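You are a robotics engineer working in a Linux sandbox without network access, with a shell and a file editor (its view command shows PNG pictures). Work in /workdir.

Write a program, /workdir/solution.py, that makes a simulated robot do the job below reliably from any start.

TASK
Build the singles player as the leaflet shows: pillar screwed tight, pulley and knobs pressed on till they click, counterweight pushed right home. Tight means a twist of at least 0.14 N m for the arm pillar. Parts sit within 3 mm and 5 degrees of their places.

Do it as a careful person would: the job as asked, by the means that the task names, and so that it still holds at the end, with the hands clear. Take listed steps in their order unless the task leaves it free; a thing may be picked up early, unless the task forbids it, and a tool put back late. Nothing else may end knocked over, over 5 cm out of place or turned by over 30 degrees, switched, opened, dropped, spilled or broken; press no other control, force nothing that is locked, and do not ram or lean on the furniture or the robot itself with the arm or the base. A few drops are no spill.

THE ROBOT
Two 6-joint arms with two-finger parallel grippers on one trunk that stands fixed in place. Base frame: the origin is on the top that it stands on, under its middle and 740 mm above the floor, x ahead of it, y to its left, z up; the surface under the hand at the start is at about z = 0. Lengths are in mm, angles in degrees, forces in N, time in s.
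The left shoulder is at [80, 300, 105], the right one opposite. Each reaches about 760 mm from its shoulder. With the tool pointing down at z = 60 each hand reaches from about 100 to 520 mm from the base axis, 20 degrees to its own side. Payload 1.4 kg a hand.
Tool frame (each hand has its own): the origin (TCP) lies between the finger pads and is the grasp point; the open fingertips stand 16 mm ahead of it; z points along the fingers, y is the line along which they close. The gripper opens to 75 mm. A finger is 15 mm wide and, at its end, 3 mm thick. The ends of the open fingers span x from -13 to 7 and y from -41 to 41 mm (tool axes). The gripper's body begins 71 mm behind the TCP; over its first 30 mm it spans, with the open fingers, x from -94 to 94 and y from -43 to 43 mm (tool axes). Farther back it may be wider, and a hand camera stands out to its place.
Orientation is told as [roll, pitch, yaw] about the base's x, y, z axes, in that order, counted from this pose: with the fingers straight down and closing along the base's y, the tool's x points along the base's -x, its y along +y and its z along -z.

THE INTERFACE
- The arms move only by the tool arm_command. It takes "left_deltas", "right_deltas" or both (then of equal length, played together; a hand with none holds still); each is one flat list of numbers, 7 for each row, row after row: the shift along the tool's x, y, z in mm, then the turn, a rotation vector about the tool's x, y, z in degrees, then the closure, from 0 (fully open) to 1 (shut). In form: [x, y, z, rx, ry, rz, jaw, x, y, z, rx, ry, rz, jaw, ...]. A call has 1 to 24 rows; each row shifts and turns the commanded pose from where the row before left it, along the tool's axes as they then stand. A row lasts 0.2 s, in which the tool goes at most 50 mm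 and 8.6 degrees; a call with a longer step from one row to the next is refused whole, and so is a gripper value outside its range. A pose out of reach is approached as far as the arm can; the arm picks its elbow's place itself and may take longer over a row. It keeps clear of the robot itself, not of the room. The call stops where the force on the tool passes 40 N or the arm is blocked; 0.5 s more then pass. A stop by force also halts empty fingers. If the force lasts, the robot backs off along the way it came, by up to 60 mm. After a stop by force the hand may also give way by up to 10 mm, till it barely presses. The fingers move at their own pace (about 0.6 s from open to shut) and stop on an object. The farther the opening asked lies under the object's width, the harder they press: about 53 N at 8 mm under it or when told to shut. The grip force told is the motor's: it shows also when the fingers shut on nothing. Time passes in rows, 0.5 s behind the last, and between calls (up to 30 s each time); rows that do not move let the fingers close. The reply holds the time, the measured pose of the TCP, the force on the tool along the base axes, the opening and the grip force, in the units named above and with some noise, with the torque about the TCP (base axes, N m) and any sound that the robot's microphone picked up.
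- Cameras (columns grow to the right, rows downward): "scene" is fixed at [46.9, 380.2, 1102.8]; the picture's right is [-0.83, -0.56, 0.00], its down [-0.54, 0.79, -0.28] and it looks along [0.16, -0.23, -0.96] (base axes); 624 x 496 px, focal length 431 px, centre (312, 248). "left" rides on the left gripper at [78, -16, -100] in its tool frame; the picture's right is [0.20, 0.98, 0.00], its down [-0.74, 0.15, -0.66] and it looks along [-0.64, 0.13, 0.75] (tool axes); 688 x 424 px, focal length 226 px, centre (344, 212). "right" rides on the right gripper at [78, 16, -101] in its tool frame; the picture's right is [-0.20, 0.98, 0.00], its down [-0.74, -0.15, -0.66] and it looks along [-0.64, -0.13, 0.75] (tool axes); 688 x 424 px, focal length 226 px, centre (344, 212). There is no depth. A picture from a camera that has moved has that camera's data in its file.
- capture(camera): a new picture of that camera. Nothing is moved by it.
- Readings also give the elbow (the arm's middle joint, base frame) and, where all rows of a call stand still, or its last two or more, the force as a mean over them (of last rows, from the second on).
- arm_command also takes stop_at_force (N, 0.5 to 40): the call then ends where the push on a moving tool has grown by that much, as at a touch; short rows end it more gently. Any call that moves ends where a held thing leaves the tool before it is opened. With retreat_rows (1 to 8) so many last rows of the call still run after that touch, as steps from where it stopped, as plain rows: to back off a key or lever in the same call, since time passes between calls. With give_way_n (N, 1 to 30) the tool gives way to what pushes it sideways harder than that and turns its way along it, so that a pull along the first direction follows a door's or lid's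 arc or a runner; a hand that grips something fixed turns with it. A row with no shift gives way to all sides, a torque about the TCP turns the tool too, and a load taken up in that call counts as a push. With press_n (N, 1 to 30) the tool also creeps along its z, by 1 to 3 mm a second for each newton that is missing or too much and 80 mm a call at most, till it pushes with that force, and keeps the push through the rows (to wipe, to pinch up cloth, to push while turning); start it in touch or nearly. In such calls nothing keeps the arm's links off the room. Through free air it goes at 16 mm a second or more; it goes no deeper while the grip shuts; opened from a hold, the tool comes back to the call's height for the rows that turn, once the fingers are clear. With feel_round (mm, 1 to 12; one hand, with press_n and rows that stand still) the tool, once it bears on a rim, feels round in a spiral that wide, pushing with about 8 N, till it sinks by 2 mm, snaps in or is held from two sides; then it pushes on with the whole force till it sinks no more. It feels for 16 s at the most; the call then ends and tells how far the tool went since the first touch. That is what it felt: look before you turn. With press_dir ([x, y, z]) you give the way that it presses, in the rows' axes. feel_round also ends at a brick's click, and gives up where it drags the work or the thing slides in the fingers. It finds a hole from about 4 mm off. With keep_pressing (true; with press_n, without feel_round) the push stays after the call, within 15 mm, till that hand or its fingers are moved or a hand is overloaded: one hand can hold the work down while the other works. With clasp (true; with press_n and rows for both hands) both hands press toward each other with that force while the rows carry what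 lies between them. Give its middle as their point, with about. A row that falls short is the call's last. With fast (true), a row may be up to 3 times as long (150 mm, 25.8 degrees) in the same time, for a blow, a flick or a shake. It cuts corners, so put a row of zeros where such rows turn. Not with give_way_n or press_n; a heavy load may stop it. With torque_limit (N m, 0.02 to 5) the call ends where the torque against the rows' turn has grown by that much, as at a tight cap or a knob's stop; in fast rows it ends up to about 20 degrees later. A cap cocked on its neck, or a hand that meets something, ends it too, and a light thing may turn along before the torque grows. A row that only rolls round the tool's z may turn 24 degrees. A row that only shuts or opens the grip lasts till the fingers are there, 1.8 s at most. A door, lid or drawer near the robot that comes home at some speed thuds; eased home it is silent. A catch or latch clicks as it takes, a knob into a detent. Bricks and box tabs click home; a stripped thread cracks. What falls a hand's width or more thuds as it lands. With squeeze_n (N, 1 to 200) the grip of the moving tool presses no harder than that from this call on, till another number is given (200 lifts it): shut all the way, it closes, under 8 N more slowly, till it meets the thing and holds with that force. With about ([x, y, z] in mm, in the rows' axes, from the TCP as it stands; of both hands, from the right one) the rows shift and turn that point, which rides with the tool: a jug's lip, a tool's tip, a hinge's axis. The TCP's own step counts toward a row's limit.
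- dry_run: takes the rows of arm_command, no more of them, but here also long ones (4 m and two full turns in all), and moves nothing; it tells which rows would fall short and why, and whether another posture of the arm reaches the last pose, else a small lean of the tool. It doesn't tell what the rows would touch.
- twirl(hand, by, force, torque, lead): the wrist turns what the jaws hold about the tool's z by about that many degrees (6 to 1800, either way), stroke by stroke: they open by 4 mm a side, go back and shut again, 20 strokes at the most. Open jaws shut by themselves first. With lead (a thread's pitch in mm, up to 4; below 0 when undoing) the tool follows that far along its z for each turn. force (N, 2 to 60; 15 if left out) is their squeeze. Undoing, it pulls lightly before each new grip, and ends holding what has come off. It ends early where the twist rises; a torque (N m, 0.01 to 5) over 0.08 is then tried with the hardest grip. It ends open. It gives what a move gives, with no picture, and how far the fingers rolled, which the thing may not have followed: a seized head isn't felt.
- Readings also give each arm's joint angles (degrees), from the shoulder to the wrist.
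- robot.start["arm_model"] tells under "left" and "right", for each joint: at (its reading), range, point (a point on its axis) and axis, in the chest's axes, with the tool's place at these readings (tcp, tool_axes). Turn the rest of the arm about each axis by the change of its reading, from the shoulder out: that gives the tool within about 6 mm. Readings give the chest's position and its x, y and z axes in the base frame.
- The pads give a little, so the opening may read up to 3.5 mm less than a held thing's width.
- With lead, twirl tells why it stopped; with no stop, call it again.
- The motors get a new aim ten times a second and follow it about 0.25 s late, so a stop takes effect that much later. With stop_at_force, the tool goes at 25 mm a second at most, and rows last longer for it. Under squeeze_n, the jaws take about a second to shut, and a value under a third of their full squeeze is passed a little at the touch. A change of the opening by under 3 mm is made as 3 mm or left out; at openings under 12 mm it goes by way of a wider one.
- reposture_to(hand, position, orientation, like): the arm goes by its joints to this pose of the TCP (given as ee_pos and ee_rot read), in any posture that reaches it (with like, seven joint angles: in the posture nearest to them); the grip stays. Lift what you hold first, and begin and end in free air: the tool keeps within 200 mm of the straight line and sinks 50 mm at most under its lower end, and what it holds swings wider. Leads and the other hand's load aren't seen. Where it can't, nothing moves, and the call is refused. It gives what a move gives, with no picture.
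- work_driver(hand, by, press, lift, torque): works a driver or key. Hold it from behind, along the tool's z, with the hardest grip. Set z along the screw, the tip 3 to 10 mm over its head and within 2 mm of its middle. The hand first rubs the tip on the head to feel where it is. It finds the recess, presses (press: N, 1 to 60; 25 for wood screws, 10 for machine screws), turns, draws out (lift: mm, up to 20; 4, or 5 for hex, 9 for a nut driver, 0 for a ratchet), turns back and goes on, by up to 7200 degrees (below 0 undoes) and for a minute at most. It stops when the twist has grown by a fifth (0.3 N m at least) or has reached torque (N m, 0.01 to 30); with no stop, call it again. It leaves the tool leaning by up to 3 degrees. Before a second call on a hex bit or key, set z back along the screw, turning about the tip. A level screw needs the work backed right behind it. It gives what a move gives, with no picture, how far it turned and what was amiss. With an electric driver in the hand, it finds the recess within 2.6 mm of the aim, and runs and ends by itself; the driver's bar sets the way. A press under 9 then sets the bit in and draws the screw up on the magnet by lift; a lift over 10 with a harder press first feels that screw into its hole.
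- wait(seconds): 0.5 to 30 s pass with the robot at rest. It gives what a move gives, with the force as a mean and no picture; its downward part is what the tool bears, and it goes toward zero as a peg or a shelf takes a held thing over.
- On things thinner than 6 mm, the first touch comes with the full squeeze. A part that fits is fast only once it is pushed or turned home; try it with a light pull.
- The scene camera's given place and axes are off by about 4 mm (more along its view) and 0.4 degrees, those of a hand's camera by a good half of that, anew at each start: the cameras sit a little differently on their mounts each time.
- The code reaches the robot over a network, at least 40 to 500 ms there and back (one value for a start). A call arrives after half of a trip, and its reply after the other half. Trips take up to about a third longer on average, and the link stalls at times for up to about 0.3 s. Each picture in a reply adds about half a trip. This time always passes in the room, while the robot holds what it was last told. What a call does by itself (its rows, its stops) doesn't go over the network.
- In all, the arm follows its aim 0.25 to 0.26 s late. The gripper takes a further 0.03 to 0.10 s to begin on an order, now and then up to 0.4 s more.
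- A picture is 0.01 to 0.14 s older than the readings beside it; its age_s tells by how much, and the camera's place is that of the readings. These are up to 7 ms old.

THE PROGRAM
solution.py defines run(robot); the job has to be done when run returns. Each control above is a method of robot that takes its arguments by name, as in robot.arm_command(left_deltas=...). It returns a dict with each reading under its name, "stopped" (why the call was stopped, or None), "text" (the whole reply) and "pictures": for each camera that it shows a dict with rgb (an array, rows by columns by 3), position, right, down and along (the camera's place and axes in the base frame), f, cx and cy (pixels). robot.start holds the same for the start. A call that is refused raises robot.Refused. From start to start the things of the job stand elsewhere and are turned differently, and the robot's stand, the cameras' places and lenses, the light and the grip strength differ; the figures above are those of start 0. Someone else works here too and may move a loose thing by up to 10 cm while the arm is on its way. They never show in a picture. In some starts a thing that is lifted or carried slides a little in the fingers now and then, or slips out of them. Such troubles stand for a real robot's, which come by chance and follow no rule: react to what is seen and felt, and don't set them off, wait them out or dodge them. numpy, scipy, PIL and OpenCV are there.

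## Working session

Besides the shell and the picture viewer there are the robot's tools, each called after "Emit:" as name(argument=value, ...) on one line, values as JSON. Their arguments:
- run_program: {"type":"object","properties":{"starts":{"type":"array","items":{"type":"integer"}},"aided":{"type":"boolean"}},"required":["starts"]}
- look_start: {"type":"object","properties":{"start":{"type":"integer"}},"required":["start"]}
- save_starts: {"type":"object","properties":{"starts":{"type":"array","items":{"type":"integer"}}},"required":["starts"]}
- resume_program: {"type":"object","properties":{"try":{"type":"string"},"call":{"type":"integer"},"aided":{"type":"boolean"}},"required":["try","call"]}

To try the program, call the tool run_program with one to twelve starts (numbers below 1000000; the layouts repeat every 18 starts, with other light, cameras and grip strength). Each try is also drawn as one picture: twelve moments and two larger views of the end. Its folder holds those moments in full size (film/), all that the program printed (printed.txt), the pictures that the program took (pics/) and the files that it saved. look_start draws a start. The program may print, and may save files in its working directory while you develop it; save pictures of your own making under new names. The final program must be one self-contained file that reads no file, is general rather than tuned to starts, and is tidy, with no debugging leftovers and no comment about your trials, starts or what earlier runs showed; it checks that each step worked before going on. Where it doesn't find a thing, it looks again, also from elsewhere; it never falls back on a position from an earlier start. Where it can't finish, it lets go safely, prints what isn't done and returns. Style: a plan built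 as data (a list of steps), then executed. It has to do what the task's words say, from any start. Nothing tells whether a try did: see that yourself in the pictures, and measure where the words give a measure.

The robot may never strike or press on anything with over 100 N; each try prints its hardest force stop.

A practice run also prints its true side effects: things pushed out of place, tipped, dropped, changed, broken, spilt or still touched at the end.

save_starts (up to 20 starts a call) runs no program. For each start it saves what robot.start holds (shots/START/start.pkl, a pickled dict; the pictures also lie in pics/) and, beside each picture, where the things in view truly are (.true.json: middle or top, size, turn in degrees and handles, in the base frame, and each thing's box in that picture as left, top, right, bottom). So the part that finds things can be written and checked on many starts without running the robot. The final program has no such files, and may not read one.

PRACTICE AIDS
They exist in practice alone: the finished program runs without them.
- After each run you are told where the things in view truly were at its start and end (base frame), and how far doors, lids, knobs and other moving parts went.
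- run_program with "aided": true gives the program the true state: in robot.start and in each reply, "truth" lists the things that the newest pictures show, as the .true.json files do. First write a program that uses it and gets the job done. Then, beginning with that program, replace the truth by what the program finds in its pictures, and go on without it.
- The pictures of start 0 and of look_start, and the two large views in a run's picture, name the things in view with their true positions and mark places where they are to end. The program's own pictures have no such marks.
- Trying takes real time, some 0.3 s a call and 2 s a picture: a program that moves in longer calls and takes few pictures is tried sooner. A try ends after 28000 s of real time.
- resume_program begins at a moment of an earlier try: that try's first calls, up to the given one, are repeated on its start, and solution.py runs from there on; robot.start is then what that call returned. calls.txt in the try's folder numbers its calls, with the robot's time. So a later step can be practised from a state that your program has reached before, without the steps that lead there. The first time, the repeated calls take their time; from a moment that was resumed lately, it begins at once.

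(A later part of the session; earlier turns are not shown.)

```bash
cd /workdir && cat src/a_geom.py src/b_kit.py
```

```text
"""Builds the singles player from its kit, with two soft arms that work by sight and feel.

The arms first calibrate themselves on the plinth and the mat and find the parts by fitting
models to their pictures. Then they work through PLAN, one part after the other.
Lengths are in mm and angles in degrees; a pose is a 4 x 4 matrix.
"""
import copy
import itertools
import re
from collections import namedtuple
from contextlib import suppress
from dataclasses import dataclass, replace
from operator import attrgetter

import cv2
import numpy as np
from scipy.optimize import least_squares, linprog
from scipy.spatial import ConvexHull
from scipy.spatial.transform import Rotation


class Trouble(Exception):
    """A move did not work out as it was meant to."""


class Adrift(Trouble):
    """The plinth has been moved."""


class Astray(Trouble):
    """A part is not where, or not as, it was thought to be."""


# ---------------------------------------------------------------- poses and solids

EYE = np.eye(4)
UP = np.array([0., 0., 1.])


def shift(x=0., y=0., z=0.):
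    T = EYE.copy()
    T[:3, 3] = x, y, z
    return T


def turn(i, j, angle):
    T = EYE.copy()
    T[i, i] = T[j, j] = np.cos(np.radians(angle))
    T[j, i] = np.sin(np.radians(angle))
    T[i, j] = -T[j, i]
    return T


def rx(angle):
    return turn(1, 2, angle)


def ry(angle):
    return turn(2, 0, angle)


def rz(angle):
    return turn(0, 1, angle)


def twist(v):
    """The pose that a shift and a rotation vector make."""
    T = shift(*v[:3])
    T[:3, :3] = cv2.Rodrigues(np.radians(np.asarray(v[3:], float)))[0]
    return T


def untwist(T):
    w = np.array([T[2, 1] - T[1, 2], T[0, 2] - T[2, 0], T[1, 0] - T[0, 1]]) / 2
    sine = norm(w)
    angle = np.degrees(np.arctan2(sine, (np.trace(T) - 2) / 2))
    return np.r_[T[:3, 3], w * angle / max(sine, 1e-12)]


def inv(T):
    out = EYE.copy()
    out[:3, :3] = T[:3, :3].T
    out[:3, 3] = -T[:3, 3] @ T[:3, :3]
    return out


def move(T, points):
    return np.asarray(points) @ T[:3, :3].T + T[:3, 3]


def unmove(T, points):
    return (points - T[:3, 3]) @ T[:3, :3]


def norm(v):
    return np.sqrt(np.einsum('...i,...i', v, v))


def unit(v):
    return v / np.maximum(norm(v), 1e-12)[..., None]


def angle_between(a, b):
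    return np.degrees(np.arccos(np.clip(unit(a) @ unit(b), -1, 1)))


def heading(v):
    return np.degrees(np.arctan2(v[1], v[0]))


def levelled(X, z):
    """The pose X set upright at height z."""
    return shift(X[0, 3], X[1, 3], z) @ rz(heading(X[:, 0]))


def untilted(X):
    """The turn of X, with its steepest axis set plumb."""
    steepest = X[:3, np.argmax(abs(X[2, :3]))]
    axis = np.cross(steepest * np.sign(steepest[2]), UP)
    return twist(np.r_[0, 0, 0, unit(axis) * np.degrees(np.arcsin(norm(axis)))]) @ shift(*-X[:3, 3]) @ X


def dotted(lines, step):
    """Points along straight lines, and the lines' direction at each."""
    points, ways = [np.zeros((0, 3))], [np.zeros((0, 3))]
    for a, b in lines:
        a, b = np.asarray(a, float), np.asarray(b, float)
        n = max(1, int(norm(b - a) / step))
        points.append(a + (np.arange(n)[:, None] + .5) / n * (b - a))
        ways.append(np.tile(unit(b - a), (n, 1)))
    return np.vstack(points), np.vstack(ways)


def loop(corners):
    return list(zip(corners, corners[1:] + corners[:1]))


def circle(radius, z, n):
    a = np.arange(n) * 2 * np.pi / n
    return np.c_[radius * np.cos(a), radius * np.sin(a), z + 0 * a]


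class Solid:
    """A convex body, or a ring if it has a bore along its own z; `at` places it, and `lines` show on it."""

    def __init__(self, corners, at=EYE, bore=0., colour=None, lines=(), step=1.2):
        corners = np.asarray(corners, float)
        hull = ConvexHull(corners)
        self.at, self.bore, self.colour = at, bore, colour
        self.corners = corners[hull.vertices]
        self.planes = hull.equations[np.unique(hull.equations.round(3), axis=0, return_index=True)[1]]
        self.middle = (corners.min(0) + corners.max(0)) / 2
        self.centre, self.radius = move(at, self.middle), norm(corners - self.middle).max()
        creases = [corners[np.delete(face, k)] for i, face in enumerate(hull.simplices)
                   for k, j in enumerate(hull.neighbors[i])
                   if i < j and hull.equations[i, :3] @ hull.equations[j, :3] < .999]
        self.dots = np.vstack([self.corners, dotted(creases, max(3.5, self.radius / 12))[0]])
        self.rims = dotted(lines, step)

    def moved(self, T):
        other = copy.copy(self)
        other.at, other.centre = T @ self.at, move(T, self.centre)
        return other

    def gap(self, points):
        """How far each point lies outside, at least."""
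        p = unmove(self.at, points)
        gaps = (p @ self.planes[:, :3].T + self.planes[:, 3]).max(-1)
        return np.maximum(gaps, self.bore - norm(p[..., :2])) if self.bore else gaps

    def hides(self, eye, points, grow=0.):
        """Which points this body screens from the eye."""
        eye = unmove(self.at, eye)
        rays = unmove(self.at, points) - eye
        far = norm(rays)
        rays /= far[:, None]
        to = self.middle - eye
        near = np.flatnonzero(to @ to - (rays @ to) ** 2 < (self.radius + grow) ** 2)
        hidden = np.zeros(len(points), bool)
        if len(near):
            rays = rays[near]
            slope = rays @ self.planes[:, :3].T
            meet = (grow - .05 - self.planes[:, :3] @ eye - self.planes[:, 3]) / (slope + 1e-12)
            enter = np.where(slope < 0, meet, 0).max(1)
            leave = np.minimum(np.where(slope >= 0, meet, 1e9).min(1), far[near] - .3)
            widest = np.maximum(*(norm((eye + rays * t[:, None])[:, :2]) for t in (enter, leave)))
            hidden[near] = (enter < leave) & (widest >= self.bore - grow)
        return hidden

    def limbs(self, eye):
        """The lines of the outline that depend on where it is seen from."""
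        return []

    def edges(self, eye):
        points, ways = dotted(self.limbs(unmove(self.at, eye)), 1.2)
        return (move(self.at, np.vstack([self.rims[0], points])),
                np.vstack([self.rims[1], ways]) @ self.at[:3, :3].T)


class Lathe(Solid):
    """A turned body, given by (radius, z) pairs; marks are further circles that show."""

    def __init__(self, profile, marks=(), **more):
        widest = max(r for r, _ in profile)
        sides = 12 if widest < 5 else 24 if widest < 50 else 48
        super().__init__(np.vstack([circle(r, z, sides) for r, z in profile]), **more)
        self.profile = profile
        rims = np.vstack([circle(r, z, int(14 + 24 * np.sqrt(max(r - 2, 0)))) for r, z in [*profile, *marks]])
        self.rims = rims, unit(np.cross(UP, rims))
        if self.bore:
            self.dots = np.vstack([self.dots, *(circle(self.bore, z, 48) for _, z in profile)])

    def limbs(self, eye):
        lines = []
        for (r0, z0), (r1, z1) in zip(self.profile, self.profile[1:]):
            cosine = (r0 + (r1 - r0) * (eye[2] - z0) / (z1 - z0)) / max(norm(eye[:2]), 1e-6)
            if abs(cosine) < 1 and z1 - z0 > 2.5:
                for side in (1, -1):
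                    T = rz(heading(eye) + side * np.degrees(np.arccos(cosine)))
                    lines.append(move(T, [(r0, 0, z0), (r1, 0, z1)]))
        return lines


class Box(Solid):
    """A box whose upright edges may be rounded; marks are further lines that show."""

    def __init__(self, low, high, rounded=0., marks=(), **more):
        (x0, y0, z0), (x1, y1, z1) = low, high
        self.rounded, self.span = rounded, (z0, z1)
        self.posts = np.array([(x1, y1), (x0, y1), (x0, y0), (x1, y0)]) - rounded * np.array(
            [(1, 1), (-1, 1), (-1, -1), (1, -1)])
        ring = [post + rounded * np.array([np.cos(a), np.sin(a)]) for i, post in enumerate(self.posts)
                for a in (i + np.linspace(0, 1, 4 if rounded else 1)) * np.pi / 2]
        lines = [line for z in self.span for line in loop([(*p, z) for p in ring])]
        uprights = [] if rounded else [((*p, z0), (*p, z1)) for p in ring]
        super().__init__([(*p, z) for p in ring for z in self.span], lines=[*lines, *uprights, *marks], **more)

    def limbs(self, eye):
        lines = []
        for (i, post), side in itertools.product(enumerate(self.posts if self.rounded else []), (1, -1)):
            away = eye[:2] - post
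            a = np.radians(heading(away)) + side * np.arccos(min(1, self.rounded / norm(away)))
            if (a - i * np.pi / 2) % (2 * np.pi) < np.pi / 2:
                lines.append([(*(post + self.rounded * np.array([np.cos(a), np.sin(a)])), z) for z in self.span])
        return lines


def placed(solids, T):
    return [solid.moved(T) for solid in solids]


def dots_of(solids):
    return np.vstack([move(solid.at, solid.dots) for solid in solids])


class Obstacles:
    """Solids that stand on the table, gathered for quick questions about the room between them."""

    def __init__(self, solids):
        self.solids = solids
        self.centres = np.array([s.centre for s in solids])
        self.radii = np.array([s.radius for s in solids])
        self.dots = [move(s.at, s.dots) for s in solids]

    def room(self, movers, enough, hopeless=0.):
        """The least gap to the moving solids; it counts no further than `enough`."""
        least = enough
        for mover in movers:
            dots = move(mover.at, mover.dots)
            for i in np.flatnonzero(mover.gap(self.centres) - self.radii < least):
                if self.solids[i].gap(mover.centre) - mover.radius < least:
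                    least = min(least, self.solids[i].gap(dots).min(), mover.gap(self.dots[i]).min())
                    if least < hopeless:
                        return least
        return least


# ---------------------------------------------------------------- the kit and the leaflet's steps

MAT_TOP, CRADLE_BED, PLINTH_TOP = 8., 11., 46.
TABLE_END = 600.    # how far the table reaches to either side of the mat's middle
SPINDLE, IDLER_POST, MOTOR = shift(-38.1, 5.1), shift(-68.8, 36), shift(-87.2, 54.4)
STUD, SOCKET = shift(100.3, 58.3), shift(100.4, -32)
VOLUME_SHAFT, SPEED_SHAFT = shift(45, -84.1), shift(-112.2, -86.3)


def rod(radius, z0, z1, **more):
    return Lathe([(radius, z0), (radius, z1)], **more)


def ring(radius, bore, height, **more):
    return rod(radius, 0, height, bore=bore, marks=[(bore, 0), (bore, height)], **more)


def frame(x, y, z):
    return loop([(x, y, z), (-x, y, z), (-x, -y, z), (x, -y, z)])


def fork(x, y, top, gap, floor):
    """A black bar with a slot across its top."""
    outline = [(x, 0), (x, top), (gap, top), (gap, floor), (-gap, floor), (-gap, top), (-x, top), (-x, 0)]
    front, back = ([(a, side, z) for a, z in outline] for side in (y, -y))
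    blocks = ((-x, x), (0, floor), [*loop(front), *loop(back), *zip(front, back)]), *(
        ((side * gap, side * x), (floor, top), []) for side in (1, -1))
    return [Solid(list(itertools.product(xs, (-y, y), zs)), lines=lines, colour='black') for xs, zs, lines in blocks]


PLINTH = [Box((-135, -107.9, -30.4), (135, 107.9, 0), 7.5, step=3, colour='brown'),
          rod(3.5, 0, 46.5, at=SPINDLE), rod(3, 0, 18.3, at=IDLER_POST),
          rod(2.5, 0, 12.5, at=MOTOR), rod(7.6, 0, 1, at=MOTOR),
          rod(4.1, 0, 12.8, at=STUD), rod(16, 0, 1.1, at=STUD),
          rod(3, 0, 9.9, at=VOLUME_SHAFT), rod(3, 0, 10, at=SPEED_SHAFT),
          Box((-12.2, -10.25, 0), (12.2, 10.25, 11.7), 2, frame(8.4, 6.3, 11.7), at=SOCKET)]
MAT = [Box((-155, -410, -8), (155, 410, 0), 20, step=6, colour='blue')]
CRADLE = [Box((-14, -15, 0), (14, 15, 6), at=shift(y=-275))]
LEAFLET = [Solid([(x, y, z) for x, z in ((0, 0), (135, 265), (193, 0)) for y in (-210, 210)], colour='white')]
TABLE = Box((-70, -900, -40), (900, 900, 0), step=100)
MAST = [rod(49, 0, 45), rod(38, 45, 115), Solid(np.vstack([circle(24, 100, 8), circle(30, 650, 8) - (190, 0, 0)]))]
FOOT_PLATES = [Box((6, y - 114, 0), (103, y + 114, 12), step=100) for y in (300, -300)]


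@dataclass(eq=False)
class Part:
    """A loose part. Its own frame has z along its bore or post, and its foot at z = 0."""
    name: str
    solids: list            # the fingers take the first of them
    band: tuple             # the stretch of z where they may take it
    folds: int = 0          # how many ways round it fits; 0 for any
    sides: tuple = ()       # if it is not round: the turns about z from which it can be taken
    two_faced: bool = False  # the same either way up
    spare: float = 1.7      # how far the fingertips stay above its underside

    def width(self, side):
        return np.ptp(move(rz(-side), self.solids[0].corners)[:, 1])

    def lowest(self, X):
        return min(move(X @ solid.at, solid.corners)[:, 2].min() for solid in self.solids)

    def middle(self, X):
        return move(X, self.solids[0].middle)

    def yaws(self, attitude, step):
        """The turns about the upright, so far apart, that make a difference to the part in that attitude."""
        if abs(attitude[2, 2]) < .5:
            return range(0, 180 if self.two_faced else 360, step)
        return range(0, 360 // self.folds if self.folds else 1, step)

    def attitudes(self):
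        """The ways in which it may come to rest, upright first."""
        ways = [EYE, ry(90)] + [ry(180)] * (not self.two_faced) + [ry(-90), rx(90)] * bool(self.folds)
        extents = [np.ptp(dots_of(placed(self.solids, way)), axis=0) for way in ways]
        return [way for way, size in zip(ways, extents) if way is EYE or size[2] < 2 * size.min()]


ALONG_TUBE = shift(0, 0, 12) @ rx(-90)
PIVOT_TO_WEIGHT, WEIGHT_LENGTH = 27., 18.3      # the first from the pivot's front to the seated weight's
BEARING = Part('brass bearing', [Lathe([(13.45, 0), (13.9, .45), (13.9, 9.55), (13.45, 10)], [(3.9, 0), (3.9, 10)],
                                       colour='yellow')], (0, 10), two_faced=True)
HUB = Part('platter hub', [rod(26, 0, 10, marks=[(4, 0)], colour='black'),
                           Lathe([(15.1, 10), (15.1, 18.5), (13.6, 20)], [(3.7, 20)], colour='black')], (0, 10))
PULLEY = Part('motor pulley', [Lathe([(8, 0), (8, 14.85), (7.25, 16)], [(3.3, 0)], colour='yellow')], (0, 16))
IDLER = Part('idler wheel', [rod(17, 0, 17.2, marks=[(3.8, 0), (3.8, 17.2)], colour='orange')], (0, 17),
             two_faced=True)
PLATTER = Part('spoked platter', [ring(24.9, 15.7, 10, colour='grey'), ring(86, 64.6, 10, colour='grey'),
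                                  *(Box((24, -7.5, 1), (64.6, 7.5, 9), step=2.5, at=rz(a), colour='grey')
                                    for a in (45, 135, 225, 315))],
               (0, 10), folds=4, sides=(0, 90, 180, 270), two_faced=True)
ADAPTER = Part('singles adapter', [Lathe([(18.5, 0), (18.5, 9.9), (15.1, 14.4)], [(3.7, 14.4), (3.7, 0)],
                                         colour='yellow')], (0, 10))
PILLAR = Part('arm pillar', [Lathe([(13.2, 0), (13.2, 29), (12.2, 30)], [(4.5, 0)], colour='grey'),
                             Lathe([(3, 30), (3, 52.7), (1.8, 54)], colour='grey')], (6, 30))
REST = Part('arm rest', fork(7.8, 5.7, 48, 5.6, 39.2), (18, 39), folds=2, sides=(0, 90, 180, 270))
TONE_ARM = Part('tone arm', [rod(11.9, 0, 22, marks=[(4, 22)], colour='black'),
                             rod(4.55, -124.8, -8, at=ALONG_TUBE, colour='grey'),
                             rod(7, 10, 15.6, at=ALONG_TUBE, colour='black'),
                             rod(4.3, 15.6, 41.1, at=ALONG_TUBE, colour='grey'),
                             Box((-8.9, -156.3, 13), (8.9, -124.8, 16.6), colour='black'),
                             Box((-6.4, -154.2, 0), (6.4, -133.5, 13), colour='red'),
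                             Box((8.9, -146.4, 14.6), (21.1, -141.7, 15.8), colour='black')],
                (0, 22), folds=1, sides=(90, 270, 65, 115, 245, 295))
WEIGHT = Part('counterweight', [rod(11.6, 0, WEIGHT_LENGTH, marks=[(5.3, 0), (5.3, WEIGHT_LENGTH)], colour='black')],
              (0, 18), two_faced=True, spare=6)
VOLUME_KNOB = Part('volume knob', [Lathe([(14.25, 0), (14.25, 16.8), (13.05, 18)], [(4, 0)], colour='cream')],
                   (2.5, 18))
SPEED_KNOB = Part('speed knob', [Lathe([(10.25, 0), (10.25, 16.8), (9, 18)], [(4, 0)], colour='red')], (2.5, 18))


@dataclass(eq=False)
class Step:
    part: Part
    how: str            # 'slip' on, 'press' on, 'click' on, 'screw' on, or 'squeeze' on from behind
    seat: np.ndarray    # where it ends, in the plinth's frame
    travel: float       # how far it slides along its own z from the first touch to its seat
    stiff: float = 0.   # the last stretch of that way, which takes more than a light push

    @property
    def force(self):
        """The most that it may take to push the part to its seat."""
        return 30 if self.how in ('press', 'click') else 12


PLAN = [
    Step(BEARING, 'press', SPINDLE, 46.5, 39),
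    Step(HUB, 'slip', SPINDLE @ shift(z=10), 36.5),
    Step(PULLEY, 'click', MOTOR @ shift(z=2), 10.5, 3.5),
    Step(IDLER, 'slip', IDLER_POST, 18.3),
    Step(PLATTER, 'slip', SPINDLE @ shift(z=20), 10),
    Step(ADAPTER, 'slip', SPINDLE @ shift(z=30), 16.5),
    Step(PILLAR, 'screw', STUD @ shift(z=2), 10.8, 4.2),
    Step(REST, 'slip', SOCKET, 11.7),
    Step(TONE_ARM, 'slip', STUD @ shift(z=32), 24),
    Step(WEIGHT, 'squeeze', STUD @ shift(z=32) @ ALONG_TUBE @ shift(z=15.6), 25.7, 19),
    Step(VOLUME_KNOB, 'click', VOLUME_SHAFT @ shift(z=1), 9, 2.5),
    Step(SPEED_KNOB, 'click', SPEED_SHAFT @ shift(z=1), 9, 2.5),
]
PARTS = [step.part for step in PLAN]
```

```bash
cd /workdir && cat src/c_sight.py src/d_arm.py
```

```text
# ---------------------------------------------------------------- pictures and model fitting

COARSE = (7, 5, 3.5, 2.3, 1.5, 1, .7, .6)       # how far off, in pixels, an edge is looked for, round by round
FINE = COARSE[2:]
SUPPORT = attrgetter('support')

# Colours as log(red / green), log(blue / green) and log(brightness / the mat's), with how far each strays.
COLOURS = {'table': ((.14, -.32, .1), (.055, .075, .28)),
           'blue': ((-.17, .17, 0), (.035, .035, .35)),
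           'brown': ((.33, -.26, -.45), (.06, .08, .3)),
           'white': ((.02, -.04, .55), (.04, .06, .2)),
           'grey': ((-.01, 0, .05), (.05, .07, .28)),
           'black': ((-.02, .04, -1.1), (.07, .1, .4)),
           'red': ((1.05, -.07, -.25), (.25, .12, .35)),
           'orange': ((.65, -.58, -.1), (.12, .14, .35)),
           'yellow': ((.2, -1.15, -.2), (.12, .33, .55)),
           'cream': ((.06, -.22, .38), (.03, .05, .17))}
NAMES = list(COLOURS)
MISTAKEN = {('grey', 'white'): 1, ('grey', 'cream'): .5, ('grey', 'black'): .2, ('cream', 'white'): .9,
            ('cream', 'grey'): .3, ('black', 'grey'): .2, ('red', 'orange'): .3, ('orange', 'red'): .3}   # true, seen
LIKENESS = np.array([[MISTAKEN.get((true, seen), true == seen) for true in NAMES] for seen in NAMES], np.float32)


class Camera:
    """One of the robot's cameras; the mat's blue in its first pictures sets its white balance."""

    def __init__(self, robot, name):
        self.robot, self.name = robot, name
        self.samples = []       # tones from where the mat is to be expected

    def capture(self):
        view = View(self.robot.capture(camera=self.name)['pictures'][self.name])
        view.names = self.colour_names(view)
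        return view

    def mat_tone(self, view, tones):
        """How the mat looks to this camera: it is the bluest thing on the table in front of the robot."""
        if len(self.samples) < 12:
            v, u = np.mgrid[:view.size[1]:6, :view.size[0]:6].reshape(2, -1)
            rays = view.rays(np.c_[u, v])
            spots = view.eye - rays * view.eye[2] / np.minimum(rays[:, 2:], -.01)
            self.samples.append(tones[v, u][(abs(spots[:, :2] - (355, 0)) < (150, 550)).all(1)])
        samples = np.vstack(self.samples)
        blueness = samples[:, 1] - samples[:, 0]
        return np.median(samples[blueness > np.percentile(blueness, 95) - .12], axis=0)

    def colour_names(self, view):
        """The nearest of COLOURS for each pixel."""
        smooth = cv2.GaussianBlur(view.rgb.astype(np.float32), (0, 0), .6) + 4
        r, g, b = np.log(smooth).transpose(2, 0, 1)
        tones = np.dstack([r - g, b - g, np.log(smooth.mean(2))])
        tones -= np.float32(self.mat_tone(view, tones) - COLOURS['blue'][0])
        misses = [np.square(norm((tones - np.float32(mean)) / np.float32(stray))) + 2 * np.log(stray).sum()
                  for mean, stray in COLOURS.values()]
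        return np.where(smooth.min(2) > 224, NAMES.index('white'), np.argmin(misses, axis=0)).astype(np.uint8)


def camera_pose(picture):
    T = shift(*picture['position'])
    T[:3, :3] = Rotation.from_matrix(np.c_[picture['right'], picture['down'], picture['along']]).as_matrix()
    return T


class View:
    """A picture with its camera's pose and the parts of the robot that screen it."""

    def __init__(self, picture):
        self.rgb, self.T = picture['rgb'], camera_pose(picture)
        self.lab = cv2.cvtColor(self.rgb.astype(np.float32) / 255, cv2.COLOR_RGB2Lab)
        self.focal, self.centre = picture['f'], np.array([picture['cx'], picture['cy']]) - .5
        self.size = np.array(self.rgb.shape[1::-1])
        self.names, self.screens = None, []

    @property
    def eye(self):
        return self.T[:3, 3]

    def pixels(self, points):
        p = unmove(self.T, points)
        return self.centre + self.focal * p[..., :2] / np.maximum(p[..., 2:], 1e-3)

    def rays(self, pixels):
        flat = (pixels - self.centre) / self.focal
        return np.concatenate([flat, np.ones_like(flat[..., :1])], -1) @ self.T[:3, :3].T

    def sees(self, points, screens=(), own=()):
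        pixels = self.pixels(points)
        seen = np.flatnonzero(((pixels > 3) & (pixels < self.size - 4)).all(1))
        for solids, grow in ((own, 0), ([*self.screens, *screens], 1.3)):
            for solid in self.in_line(solids, points[seen]):
                seen = seen[~solid.hides(self.eye, points[seen], grow)]
        return np.bincount(seen, minlength=len(points)) > 0

    def in_line(self, solids, points):
        """Those solids that may lie between the eye and the points."""
        if not len(solids) or not len(points):
            return []
        to = np.array([solid.centre for solid in solids]) - self.eye
        middle = points.mean(0)
        ray = middle - self.eye
        share = np.clip(to @ ray / (ray @ ray), 0, 1)
        near = norm(to - share[:, None] * ray) < norm(points - middle).max() + 2 + np.array([s.radius for s in solids])
        return itertools.compress(solids, near)

    def evidence(self, colour, against, stride):
        """Far points behind a grid of pixels, with +1 where the colour shows and -1 where it plainly doesn't."""
        v, u = np.mgrid[stride // 2:self.size[1]:stride, stride // 2:self.size[0]:stride].reshape(2, -1)
        names = self.names[v, u]
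        votes = 1. * (names == NAMES.index(colour)) - np.isin(names, [NAMES.index(name) for name in against])
        far = self.eye + 3000 * self.rays(np.c_[u, v])
        on_table = TABLE.hides(self.eye, far) | (colour == 'white')
        keep = (votes != 0) & on_table & self.sees(self.eye + (far - self.eye) * .3)
        return far[keep], votes[keep]

    def contrast(self, solids, screens):
        """How much more the solids' colours show inside their outline than round it; None if they are out of sight."""
        dots = dots_of(solids)
        corners = self.pixels(dots)
        low, high = np.clip([corners.min(0) - 9, corners.max(0) + 9], 0, self.size - 1).astype(int)
        stride = int(np.sqrt(np.prod(high - low)) / 45) + 1
        v, u = np.mgrid[low[1]:high[1]:stride, low[0]:high[0]:stride].reshape(2, -1)
        rays, likeness = unit(self.rays(np.c_[u, v])), LIKENESS[self.names[v, u]]
        near, far = self.eye + rays * norm(dots.mean(0) - self.eye), self.eye + 3000 * rays
        inside, close, around = (np.array([solid.hides(self.eye, far, grow) for solid in solids]) for grow in (-1, 2, 7))
        own = np.array([likeness[:, NAMES.index(solid.colour)] for solid in solids])
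        shown = inside.any(0) & self.sees(near, screens)
        beside = around.any(0) & ~close.any(0) & self.sees(near)
        if shown.sum() < max(8, .3 * inside.any(0).sum()) or beside.sum() < 8:
            return None
        return (own * inside).max(0)[shown].mean() - (own * around).max(0)[beside].mean()

    def steps(self, pixels, along, across, reach):
        """Where the colour steps, looking across an edge from each pixel, and how much each step counts."""
        offsets = np.arange(-reach - 1, reach + 1.01, .5)
        grid = pixels[:, None] + offsets[:, None] * across[:, None]
        colours = sum(cv2.remap(self.lab, np.float32(grid + side * along[:, None]), None, cv2.INTER_CUBIC,
                                borderMode=cv2.BORDER_REPLICATE) for side in (-1, 0, 1)) / 3
        slope = norm((colours[:, 2:] - colours[:, :-2]) * (1, 1.5, 1.5))
        before, here, after = slope[:, :-2], slope[:, 1:-1], slope[:, 2:]
        peak = (here >= before) & (here > after) & (here > 1.5)
        where = offsets[2:-2] + peak * .25 * (before - after) / np.minimum(before - 2 * here + after, -1e-6)
        return where, peak * here ** 2.5 / (here ** 2 + 36)


@dataclass
class Fit:
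    pose: np.ndarray
    support: float      # the share of the model's visible edges that the pictures show
    count: int          # how many points of its edges were in view
    info: np.ndarray    # how firmly the pictures fix the pose


def fit(views, solids, X, spread, about=None, rounds=COARSE, screens=(), swell=1e-4):
    """Moves a model from the pose X till its edges lie on those in the pictures.

    `spread` tells how far it may shift and turn along the axes of the frame `about`,
    and `swell` by what share the thing may look larger or smaller than its model.
    """
    about = shift(*move(X, solids[0].middle)) if about is None else about
    prior, total, change = np.diag(1 / np.square([*spread, swell])), np.zeros(7), np.zeros(7)
    for blur in rounds:
        found, model = [], placed(solids, X)
        for view in views:
            points, ways = (np.vstack(a) for a in zip(*(solid.edges(view.eye) for solid in model)))
            seen = view.sees(points, screens, model)
            if seen.sum() < 5:
                continue
            points, pixels = points[seen], view.pixels(points[seen])
            along = unit(view.pixels(points + .1 * ways[seen]) - pixels)
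            across = np.c_[-along[:, 1], along[:, 0]]
            p = unmove(view.T, points)
            pull = np.c_[across, -(across * p[:, :2]).sum(1) / p[:, 2]] * view.focal / p[:, 2:]
            pull = pull @ view.T[:3, :3].T
            growth = (pull * (points - move(X, solids[0].middle))).sum(1)
            pull = pull @ about[:3, :3]
            found.append((np.c_[pull, np.radians(np.cross(unmove(about, points), pull)), growth],
                          *view.steps(pixels, along, across, np.ceil(2.5 * blur))))
        if not found:
            return Fit(X, 0., 0, np.zeros((6, 6)))
        J, where, worth = (np.vstack(a) for a in zip(*found))
        change[:6] = 0
        for _ in range(4):
            weights = worth * np.exp(-.5 * np.square((where - (J @ change)[:, None]) / blur))
            mass = weights.sum(1)
            sure = mass / (mass + .5)
            weighted = J.T * sure / (4 * blur ** 2)
            misses = (weights * where).sum(1) / (mass + 1e-9)
            change = np.linalg.solve(weighted @ J + prior, weighted @ misses - prior @ total)
        total[:6] += change[:6]
        X = about @ twist(change[:6]) @ inv(about) @ X
    return Fit(X, sure.mean(), len(sure), (weighted @ J)[:6, :6])


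def best_of(score, start, spread, rounds=9, tries=50):
    """Where the score is highest, by a shrinking random search."""
    random = np.random.default_rng(0)
    best, spread = np.array([start], float), np.array(spread, float)
    for _ in range(rounds):
        guesses = np.vstack([best, best.mean(0) + spread * random.normal(size=(tries, len(spread)))])
        best = guesses[np.argsort([-score(guess) for guess in guesses])[:8]]
        spread = .4 * spread + .6 * best.std(0)
    return best[0]


# ---------------------------------------------------------------- the arms

LOW = np.array([-148., -88, 22, -88, 2, -118])
HIGH = np.array([173., 118, 175, 88, 178, 118])
PLAY = np.array([.3, .7, .47, .34, .35, .4])       # how far friction lets each joint trail its command
STIFFNESS = np.array([80., 80, 80, 10, 10, 10])    # of the joints, in N m a radian
# How an arm differs from its readings: joint offsets, the sag of three joints, the shift and tilt of its foot.
USUAL_ERRORS = np.array([0, 0, .2, 0, 0, 0, .43, .13, .45, 0, 0, 0, -.1, -.7])
ERROR_SPREAD = np.array([1, 1, 1, 4, 3, 3, .2, .25, .3, 15, 10, 5, .5, .6])
PARKED = np.array([-50., -25, 100, 75, 90, 0])
FLEX = .2           # mm a newton that the arm bends without its readings telling
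OPEN = 75.
LEEWAY = 10.        # how much nearer than their rough shapes tell the robot may let a hand come to its own arm
GRIPPER = shift(-44, 0, -166.3) @ ry(180)

FINGER = np.array([(7.5, 0, 15.5), (-4, 0, 15.5), (-18, 0, 0), (-45, 0, -36), (-60, 0, -65), (8, 0, -65),
                   (7.5, 3, 15.5), (-4, 3, 15.5), (7.5, 7.6, -10), (8, 25, -55), (8, 25, -70), (-60, 25, -65)])
FINGERS = [Solid(FINGER * (1, side, 1)) for side in (1, -1)]
HAND = [Box((-94, -50, -105), (10, 50, -68), step=50), Box((-82, -38, -205), (-6, 38, -105), step=50)]
CAMERA_BODY = np.array([(x, y, z) for x in (62, 94) for y in (-33, 1) for z in (-84, -120)]
                       + [(0, y, z) for y in (-10, 10) for z in (-118, -145)])
LINKS = [rod(50, -105, 45), Box((-36, -40, 30), (36, 40, 300), step=50),
         Solid([(x, y, z) for y in (-42, 42) for x, z in ((-38, -36), (-38, 96), (40, -36), (280, 25), (280, 96))]),
         Solid([(x, y, z) for y in (-42, 42)
                for x, z in ((-40, -105), (-40, 30), (40, 30), (90, -36), (90, -110))])]

# Edges of the left gripper's two fingers that its camera sees, as from the finger's inner face.
FINGER_EDGES = {-1: [((6.8, -2.1, 14.7), (6, -7.1, -11.2)), ((6, -7.1, -11.2), (7.2, -24.5, -55.5)),
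                     ((7.8, -24.7, -62.3), (8, -4.8, -62.3)), ((-3.1, .9, 13.6), (-21.1, .7, -10.3)),
                     ((-21.1, .7, -10.3), (-40.3, .7, -52.6))],
                1: [((6.7, 2.5, 14.7), (5.9, 7.7, -10)), ((5.9, 7.7, -10), (7.3, 23.4, -53.3)),
                    ((6.6, -.7, 14.1), (7.4, 2.6, -54.2)), ((-18.7, .5, .6), (-43.1, .5, -33.8)),
                    ((7.8, -29.9, -64.2), (7.8, 22.1, -64.1))]}


class Wires(Solid):
    """Lines that show in a picture but screen nothing."""

    def hides(self, eye, points, grow=0.):
        return np.zeros(len(points), bool)


def fingers(width):
    return [finger.moved(shift(y=side * width / 2)) for finger, side in zip(FINGERS, (1, -1))]


def read_pose(position, orientation):
    return shift(*position) @ rz(orientation[2]) @ ry(orientation[1]) @ rx(orientation[0]) @ ry(180)


class Arm:
    """One arm: its kinematics as read and as calibrated, and moves that allow for its soft joints."""

    def __init__(self, robot, name, sounds):
        self.robot, self.name, self.side = robot, name, 1 if name == 'left' else -1
        self.camera, self.camera_body = Camera(robot, name), Solid(CAMERA_BODY * (1, self.side, 1))
        self.errors = USUAL_ERRORS
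        self.droop = np.zeros(6)        # the middle of each joint's play
        self.strain = np.zeros(6)       # how far the command leads each joint for the sake of a push
        self.jaw, self.sounds = OPEN, sounds
        self.take(robot.start)
        self.aim, self.home = self.frames(self.q)[-1], self.q
        self.rated_mount = self.mount = inv(self.aim) @ camera_pose(robot.start['pictures'][name])

    # Kinematics

    def frames(self, q):
        """The links' poses and the tool's, going by the readings alone."""
        foot = shift(60, 300 * self.side, 105) @ rz(-self.side * q[0])
        upper = foot @ shift(20) @ ry(q[1])
        fore = upper @ shift(z=264) @ ry(q[2] - 90)
        wrist = fore @ shift(245, 0, 60) @ ry(q[3] - 90)
        tool = wrist @ shift(z=-74) @ rx(self.side * (q[4] - 90)) @ rz(self.side * q[5]) @ GRIPPER
        return foot, upper, fore, wrist, tool

    def joints(self, T):
        """The inverse of frames; beyond the arm's length the elbow is straight."""
        T = T @ inv(GRIPPER)
        wrist = T[:3, 3] - (60, 300 * self.side, 105)
        azimuth = heading(wrist)
        M = rz(-azimuth) @ T
        pitch = np.arctan2(M[0, 2], M[2, 2])
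        angles = self.elbow(norm(wrist[:2]) - 20 + 74 * np.sin(pitch), wrist[2] + 74 * np.cos(pitch))
        return np.array([-self.side * azimuth, *angles, np.degrees(pitch) - sum(angles) + 180,
                         90 - self.side * np.degrees(np.arcsin(M[1, 2])), self.side * heading(M[1, 1::-1])])

    @staticmethod
    def elbow(out, up):
        """The shoulder's and the elbow's angle that put the forearm's end there."""
        fore = np.hypot(245, 60)
        cosine = np.clip((out ** 2 + up ** 2 - 264 ** 2 - fore ** 2) / (2 * 264 * fore), -1, 1)
        bend = np.arccos(cosine)
        return np.degrees([np.arctan2(out, up) - np.arctan2(fore * np.sin(bend), 264 + fore * cosine),
                           bend + np.arctan2(60, 245)])

    def offsets(self, q, errors):
        """How far the joints truly stand from their readings."""
        upper, fore, hand = np.radians(np.cumsum(q[1:4]) - (0, 90, 180))
        wrist = -1.04 * np.sin(hand)
        elbow = .1 * wrist + .44 * np.cos(fore) + .11 * np.sin(fore)
        return errors[:6] + np.r_[0, errors[6:9] * (elbow + .8 * np.sin(upper), elbow, wrist), 0, 0]

    def footing(self, errors):
        return shift(60, 300 * self.side) @ twist(np.r_[errors[9:], 0]) @ shift(-60, -300 * self.side)

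    def tool(self, q=None, errors=None):
        """Where the tool truly is."""
        q, errors = self.q if q is None else q, self.errors if errors is None else errors
        return self.footing(errors) @ self.frames(q + self.offsets(q, errors))[-1]

    def solve(self, T, spare=1.5):
        """The readings at which the tool truly is at T, or None if that is too near a joint's limit."""
        true = self.joints(inv(self.footing(self.errors)) @ T)
        q = true - self.offsets(true - self.errors[:6], self.errors)
        return q if (q > LOW + spare).all() and (q < HIGH - spare).all() else None

    def body(self, q=None, width=None):
        """The solids of the hand, and those of the links."""
        q = self.q if q is None else q
        *links, tool = self.footing(self.errors) @ self.frames(q + self.offsets(q, self.errors))
        hand = placed([*fingers(self.width if width is None else width), *HAND, self.camera_body], tool)
        return hand, [link.moved(T) for link, T in zip(LINKS, links)]

    # Commands

    def take(self, reply):
        self.q = self.joints(read_pose(reply[self.name + '_ee_pos'], reply[self.name + '_ee_rot']))
        self.width, self.stopped, self.text = reply[self.name + '_width'], reply['stopped'], reply['text']
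        self.sounds += re.findall('snap|click|pop', ''.join(re.findall('heard:.*', self.text)))

    def resign(self):
        """Gives up the commanded pose for the one that was reached, as the robot does after a stop."""
        self.aim, self.strain = self.frames(self.q)[-1], np.zeros(6)

    def send(self, aims, **options):
        """Commands these poses of the tool, in the readings' terms, one a row."""
        rows = []
        for aim in aims:
            step = untwist(inv(self.aim) @ aim)
            for left in range(int(max(norm(step[:3]) / 49, norm(step[3:]) / 8.4)) + 1, 0, -1):
                step = untwist(inv(self.aim) @ aim) / left
                rows.append([*step, 1 - self.jaw / OPEN])
                self.aim = self.aim @ twist(step)
        for i in range(0, len(rows), 24):
            self.take(self.robot.arm_command(**{self.name + '_deltas': np.ravel(rows[i:i + 24]).tolist()}, **options))
            if self.stopped or 'out of reach' in self.text:
                self.resign() if self.stopped else self.recentre()
                return False
        return True

    def allows(self, path, last):
        """Whether the robot, which keeps well clear of itself, would go through the path's last postures."""
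        picks = np.unique(np.linspace(0, len(path) - 1, 20).round().astype(int))
        aims = [self.aim, *(self.frames(path[i])[-1] for i in picks)]
        rows = [[*untwist(inv(a) @ b), 1 - self.jaw / OPEN] for a, b in zip(aims, aims[1:])]
        try:
            text = self.robot.dry_run(**{self.name + '_deltas': np.ravel(rows).tolist()})['text']
        except self.robot.Refused:
            return True
        short = re.search(r'short: row ([\d, ]+)', text)
        return not short or picks[int(re.findall(r'\d+', short[1])[-1]) - 1] < len(path) - last

    def cramped(self, q):
        """Whether the hand comes near the arm's own foot or the mast."""
        hand, links = self.body(q, OPEN)
        return Obstacles(links[:2] + MAST).room(hand, 36, 36) < 36

    def drive(self, path, strain=None, **options):
        """Takes the joints along a path, leading each by its play and, in touch, by the strain that it is to bear."""
        lead, at = np.clip(self.joints(self.aim) - self.q + self.droop - self.strain, -PLAY, PLAY) - self.droop, self.q
        self.strain = np.zeros(6) if strain is None else strain
        way, run, aims = np.zeros(6), np.zeros(6), []
        for q in path:
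            moving = abs(q - at) > .04
            now = np.where(moving, np.sign(q - at), way)
            run = np.where(now == way, run, 0) + moving * abs(q - at)
            lead = np.where(moving, now * PLAY - self.droop, lead)
            way, at = now, np.where(moving, q, at)
            aims.append(self.frames(np.clip(at + lead + self.strain, LOW + .2, HIGH - .2))[-1])
        done = self.send(aims, **options)
        if done and strain is None:
            self.droop += .4 * (run > .8) * (self.q - self.joints(self.aim) + way * PLAY - self.droop)
        return done

    def nudge(self, goal):
        """A small correction, made with the joints that can make it most exactly."""
        now = self.tool()
        lead = self.joints(self.aim) - self.q + self.droop
        J = np.array([untwist(inv(now) @ self.tool(self.q + row)) for row in np.eye(6)]).T
        scale = np.array([1, 1, 1, .6, .6, .8])
        J, miss = J * scale[:, None], untwist(inv(now) @ goal) * scale
        best = None
        for used in itertools.product((0, 1), repeat=6):
            A = J * used
            change = np.linalg.solve(A.T @ A + .3 * np.eye(6), A.T @ miss)
            doubt = np.where(lead * np.sign(change) > .3 * PLAY, .1, .2)
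            cost = np.square(miss - A @ change).sum() + np.square(A * doubt).sum()
            if best is None or cost < best[0]:
                best = cost, change
        way = np.sign(best[1])
        lead = np.where(way == 0, np.clip(lead, -.5 * PLAY, .5 * PLAY), way * np.maximum(lead * way, .65 * PLAY))
        if not self.send([self.frames(np.clip(self.q + best[1] + lead - self.droop, LOW + .2, HIGH - .2))[-1]]):
            raise Trouble(f'the {self.name} arm was stopped')

    def straight(self, goal, start=None, step=20.):
        """The joints' path for a straight move, or None if it leaves the arm's reach."""
        start = self.tool() if start is None else start
        v, swing = untwist(inv(start) @ goal), abs(self.joints(goal) - self.joints(start)).max()
        n = int(max(norm(v[:3]) / step, norm(v[3:]) / 5, swing / 3.5)) + 1
        path = [self.solve(start @ twist(v * t), .3) for t in np.r_[np.arange(1, n) / n, 1 - .2 / n, 1]]
        return None if any(q is None for q in path) else path

    def strain_for(self, force, q):
        """How far the command must lead each joint for the tool to push with that force."""
        levers = np.array([self.tool(q + row)[:3, 3] for row in np.eye(6)]) - self.tool(q)[:3, 3]
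        return np.degrees(np.degrees(levers / 1000) @ force / STIFFNESS)

    def glide(self, goal, step=20., force=None):
        """Moves the tool straight to the goal, pushing there with the force if one is given."""
        path = self.straight(goal, step=step)
        if path is None:
            raise Trouble(f'the {self.name} arm cannot reach there')
        if not self.drive(path, None if force is None else self.strain_for(force, self.q)) and force is None:
            raise Trouble(f'the {self.name} arm was stopped')

    def settle(self, goal, within):
        """Corrects the tool's pose in free air till it is within so many mm of the goal."""
        for _ in range(5):
            miss = untwist(inv(goal) @ self.tool())
            if norm(miss[:3]) < within and norm(miss[3:]) < 1.2:
                break
            self.nudge(goal)

    def creep(self, goal, way, until):
        """Steps along `way`, closely on the line to the goal, till that is `until` mm off. Tells if it got there."""
        stalls, was = 0, np.inf
        for _ in range(14):
            miss = (goal - self.tool())[:3, 3]
            short = miss @ way
            if short < until + .6:
                return True
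            stalls, was = stalls + 1 if was - short < .3 else 0, short
            if stalls > 2:
                break
            stride = 1.7 if norm(miss - short * way) < .8 else .7
            self.nudge(shift(*way * (stride - short)) @ goal)
        return False

    def push(self, goal, way, most, beyond=1.5):
        """Goes on along `way` till it is past the goal, hears a snap or pushes with `most`.

        The tool keeps the goal's orientation but follows whatever guides it sideways. Gives how far it stays short.
        """
        force, was, heard = 0., None, len(self.sounds)
        for _ in range(25):
            at = self.tool()[:3, 3]
            short = (goal[:3, 3] - at) @ way + FLEX * force
            if was is not None:
                force = max(0., force + .7 * (stride - was + short))
                if short < -beyond or force > most or self.stopped or self.sounds[heard:]:
                    break
            stride, was = np.clip(short + 3, 5, 5 if was is None else 9), short
            self.glide(shift(*at + stride * way - goal[:3, 3]) @ goal, 4, force * way)
        return short

    def ease(self):
        """Ends a push where the tool stands."""
        self.drive([self.q] * 2, np.zeros(6))

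    def recentre(self):
        """Makes the present pose the commanded one, after a call that has moved the command by itself."""
        roll, pitch, yaw = Rotation.from_matrix((self.frames(self.q)[-1] @ ry(180))[:3, :3]).as_euler('xyz', degrees=True)
        self.resign()
        self.take(self.robot.reposture_to(hand=self.name, position=self.aim[:3, 3].tolist(), orientation=[roll, pitch, yaw]))

    def grip(self, width, **options):
        self.jaw = float(np.clip(width, 0, OPEN))
        self.send([self.aim], **options)

    # The hand's camera

    def look(self, beside):
        """Takes a picture; if the arm has stirred since it was last read, it waits and takes another."""
        for _ in range(4):
            view = self.camera.capture()
            if norm(view.eye - (self.frames(self.q)[-1] @ self.rated_mount)[:3, 3]) < 3:
                break
            self.take(self.robot.wait(seconds=.5))
        view.arm, view.q, view.width, view.beside = self, self.q, self.width, beside
        self.aim_view(view)
        return view

    def aim_view(self, view):
        hand, links = self.body(view.q, view.width)
        view.T, view.screens = self.tool(view.q) @ self.mount, hand[:-1] + links[:2] + view.beside

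    def find_mount(self, views):
        """Measures how the camera sits on the hand, from the open fingers in its pictures."""
        lines = [(np.array(line) + (0, side * OPEN / 2, 0)) * (1, self.side, 1)
                 for side, edges in FINGER_EDGES.items() for line in edges]
        views = [copy.copy(view) for view in views]
        for view in views:
            view.T, view.screens = self.rated_mount, []
        wires = [Wires(np.vstack(lines), lines=lines, step=2.5)]
        fits = [fit(views, wires, shift(x, y), (2.5, 2.5, 2.5, .2, .2, .2), self.rated_mount, FINE)
                for x in (-2.5, 2.5) for y in (-2, 2)]
        self.mount = inv(max(fits, key=SUPPORT).pose) @ self.rated_mount
```

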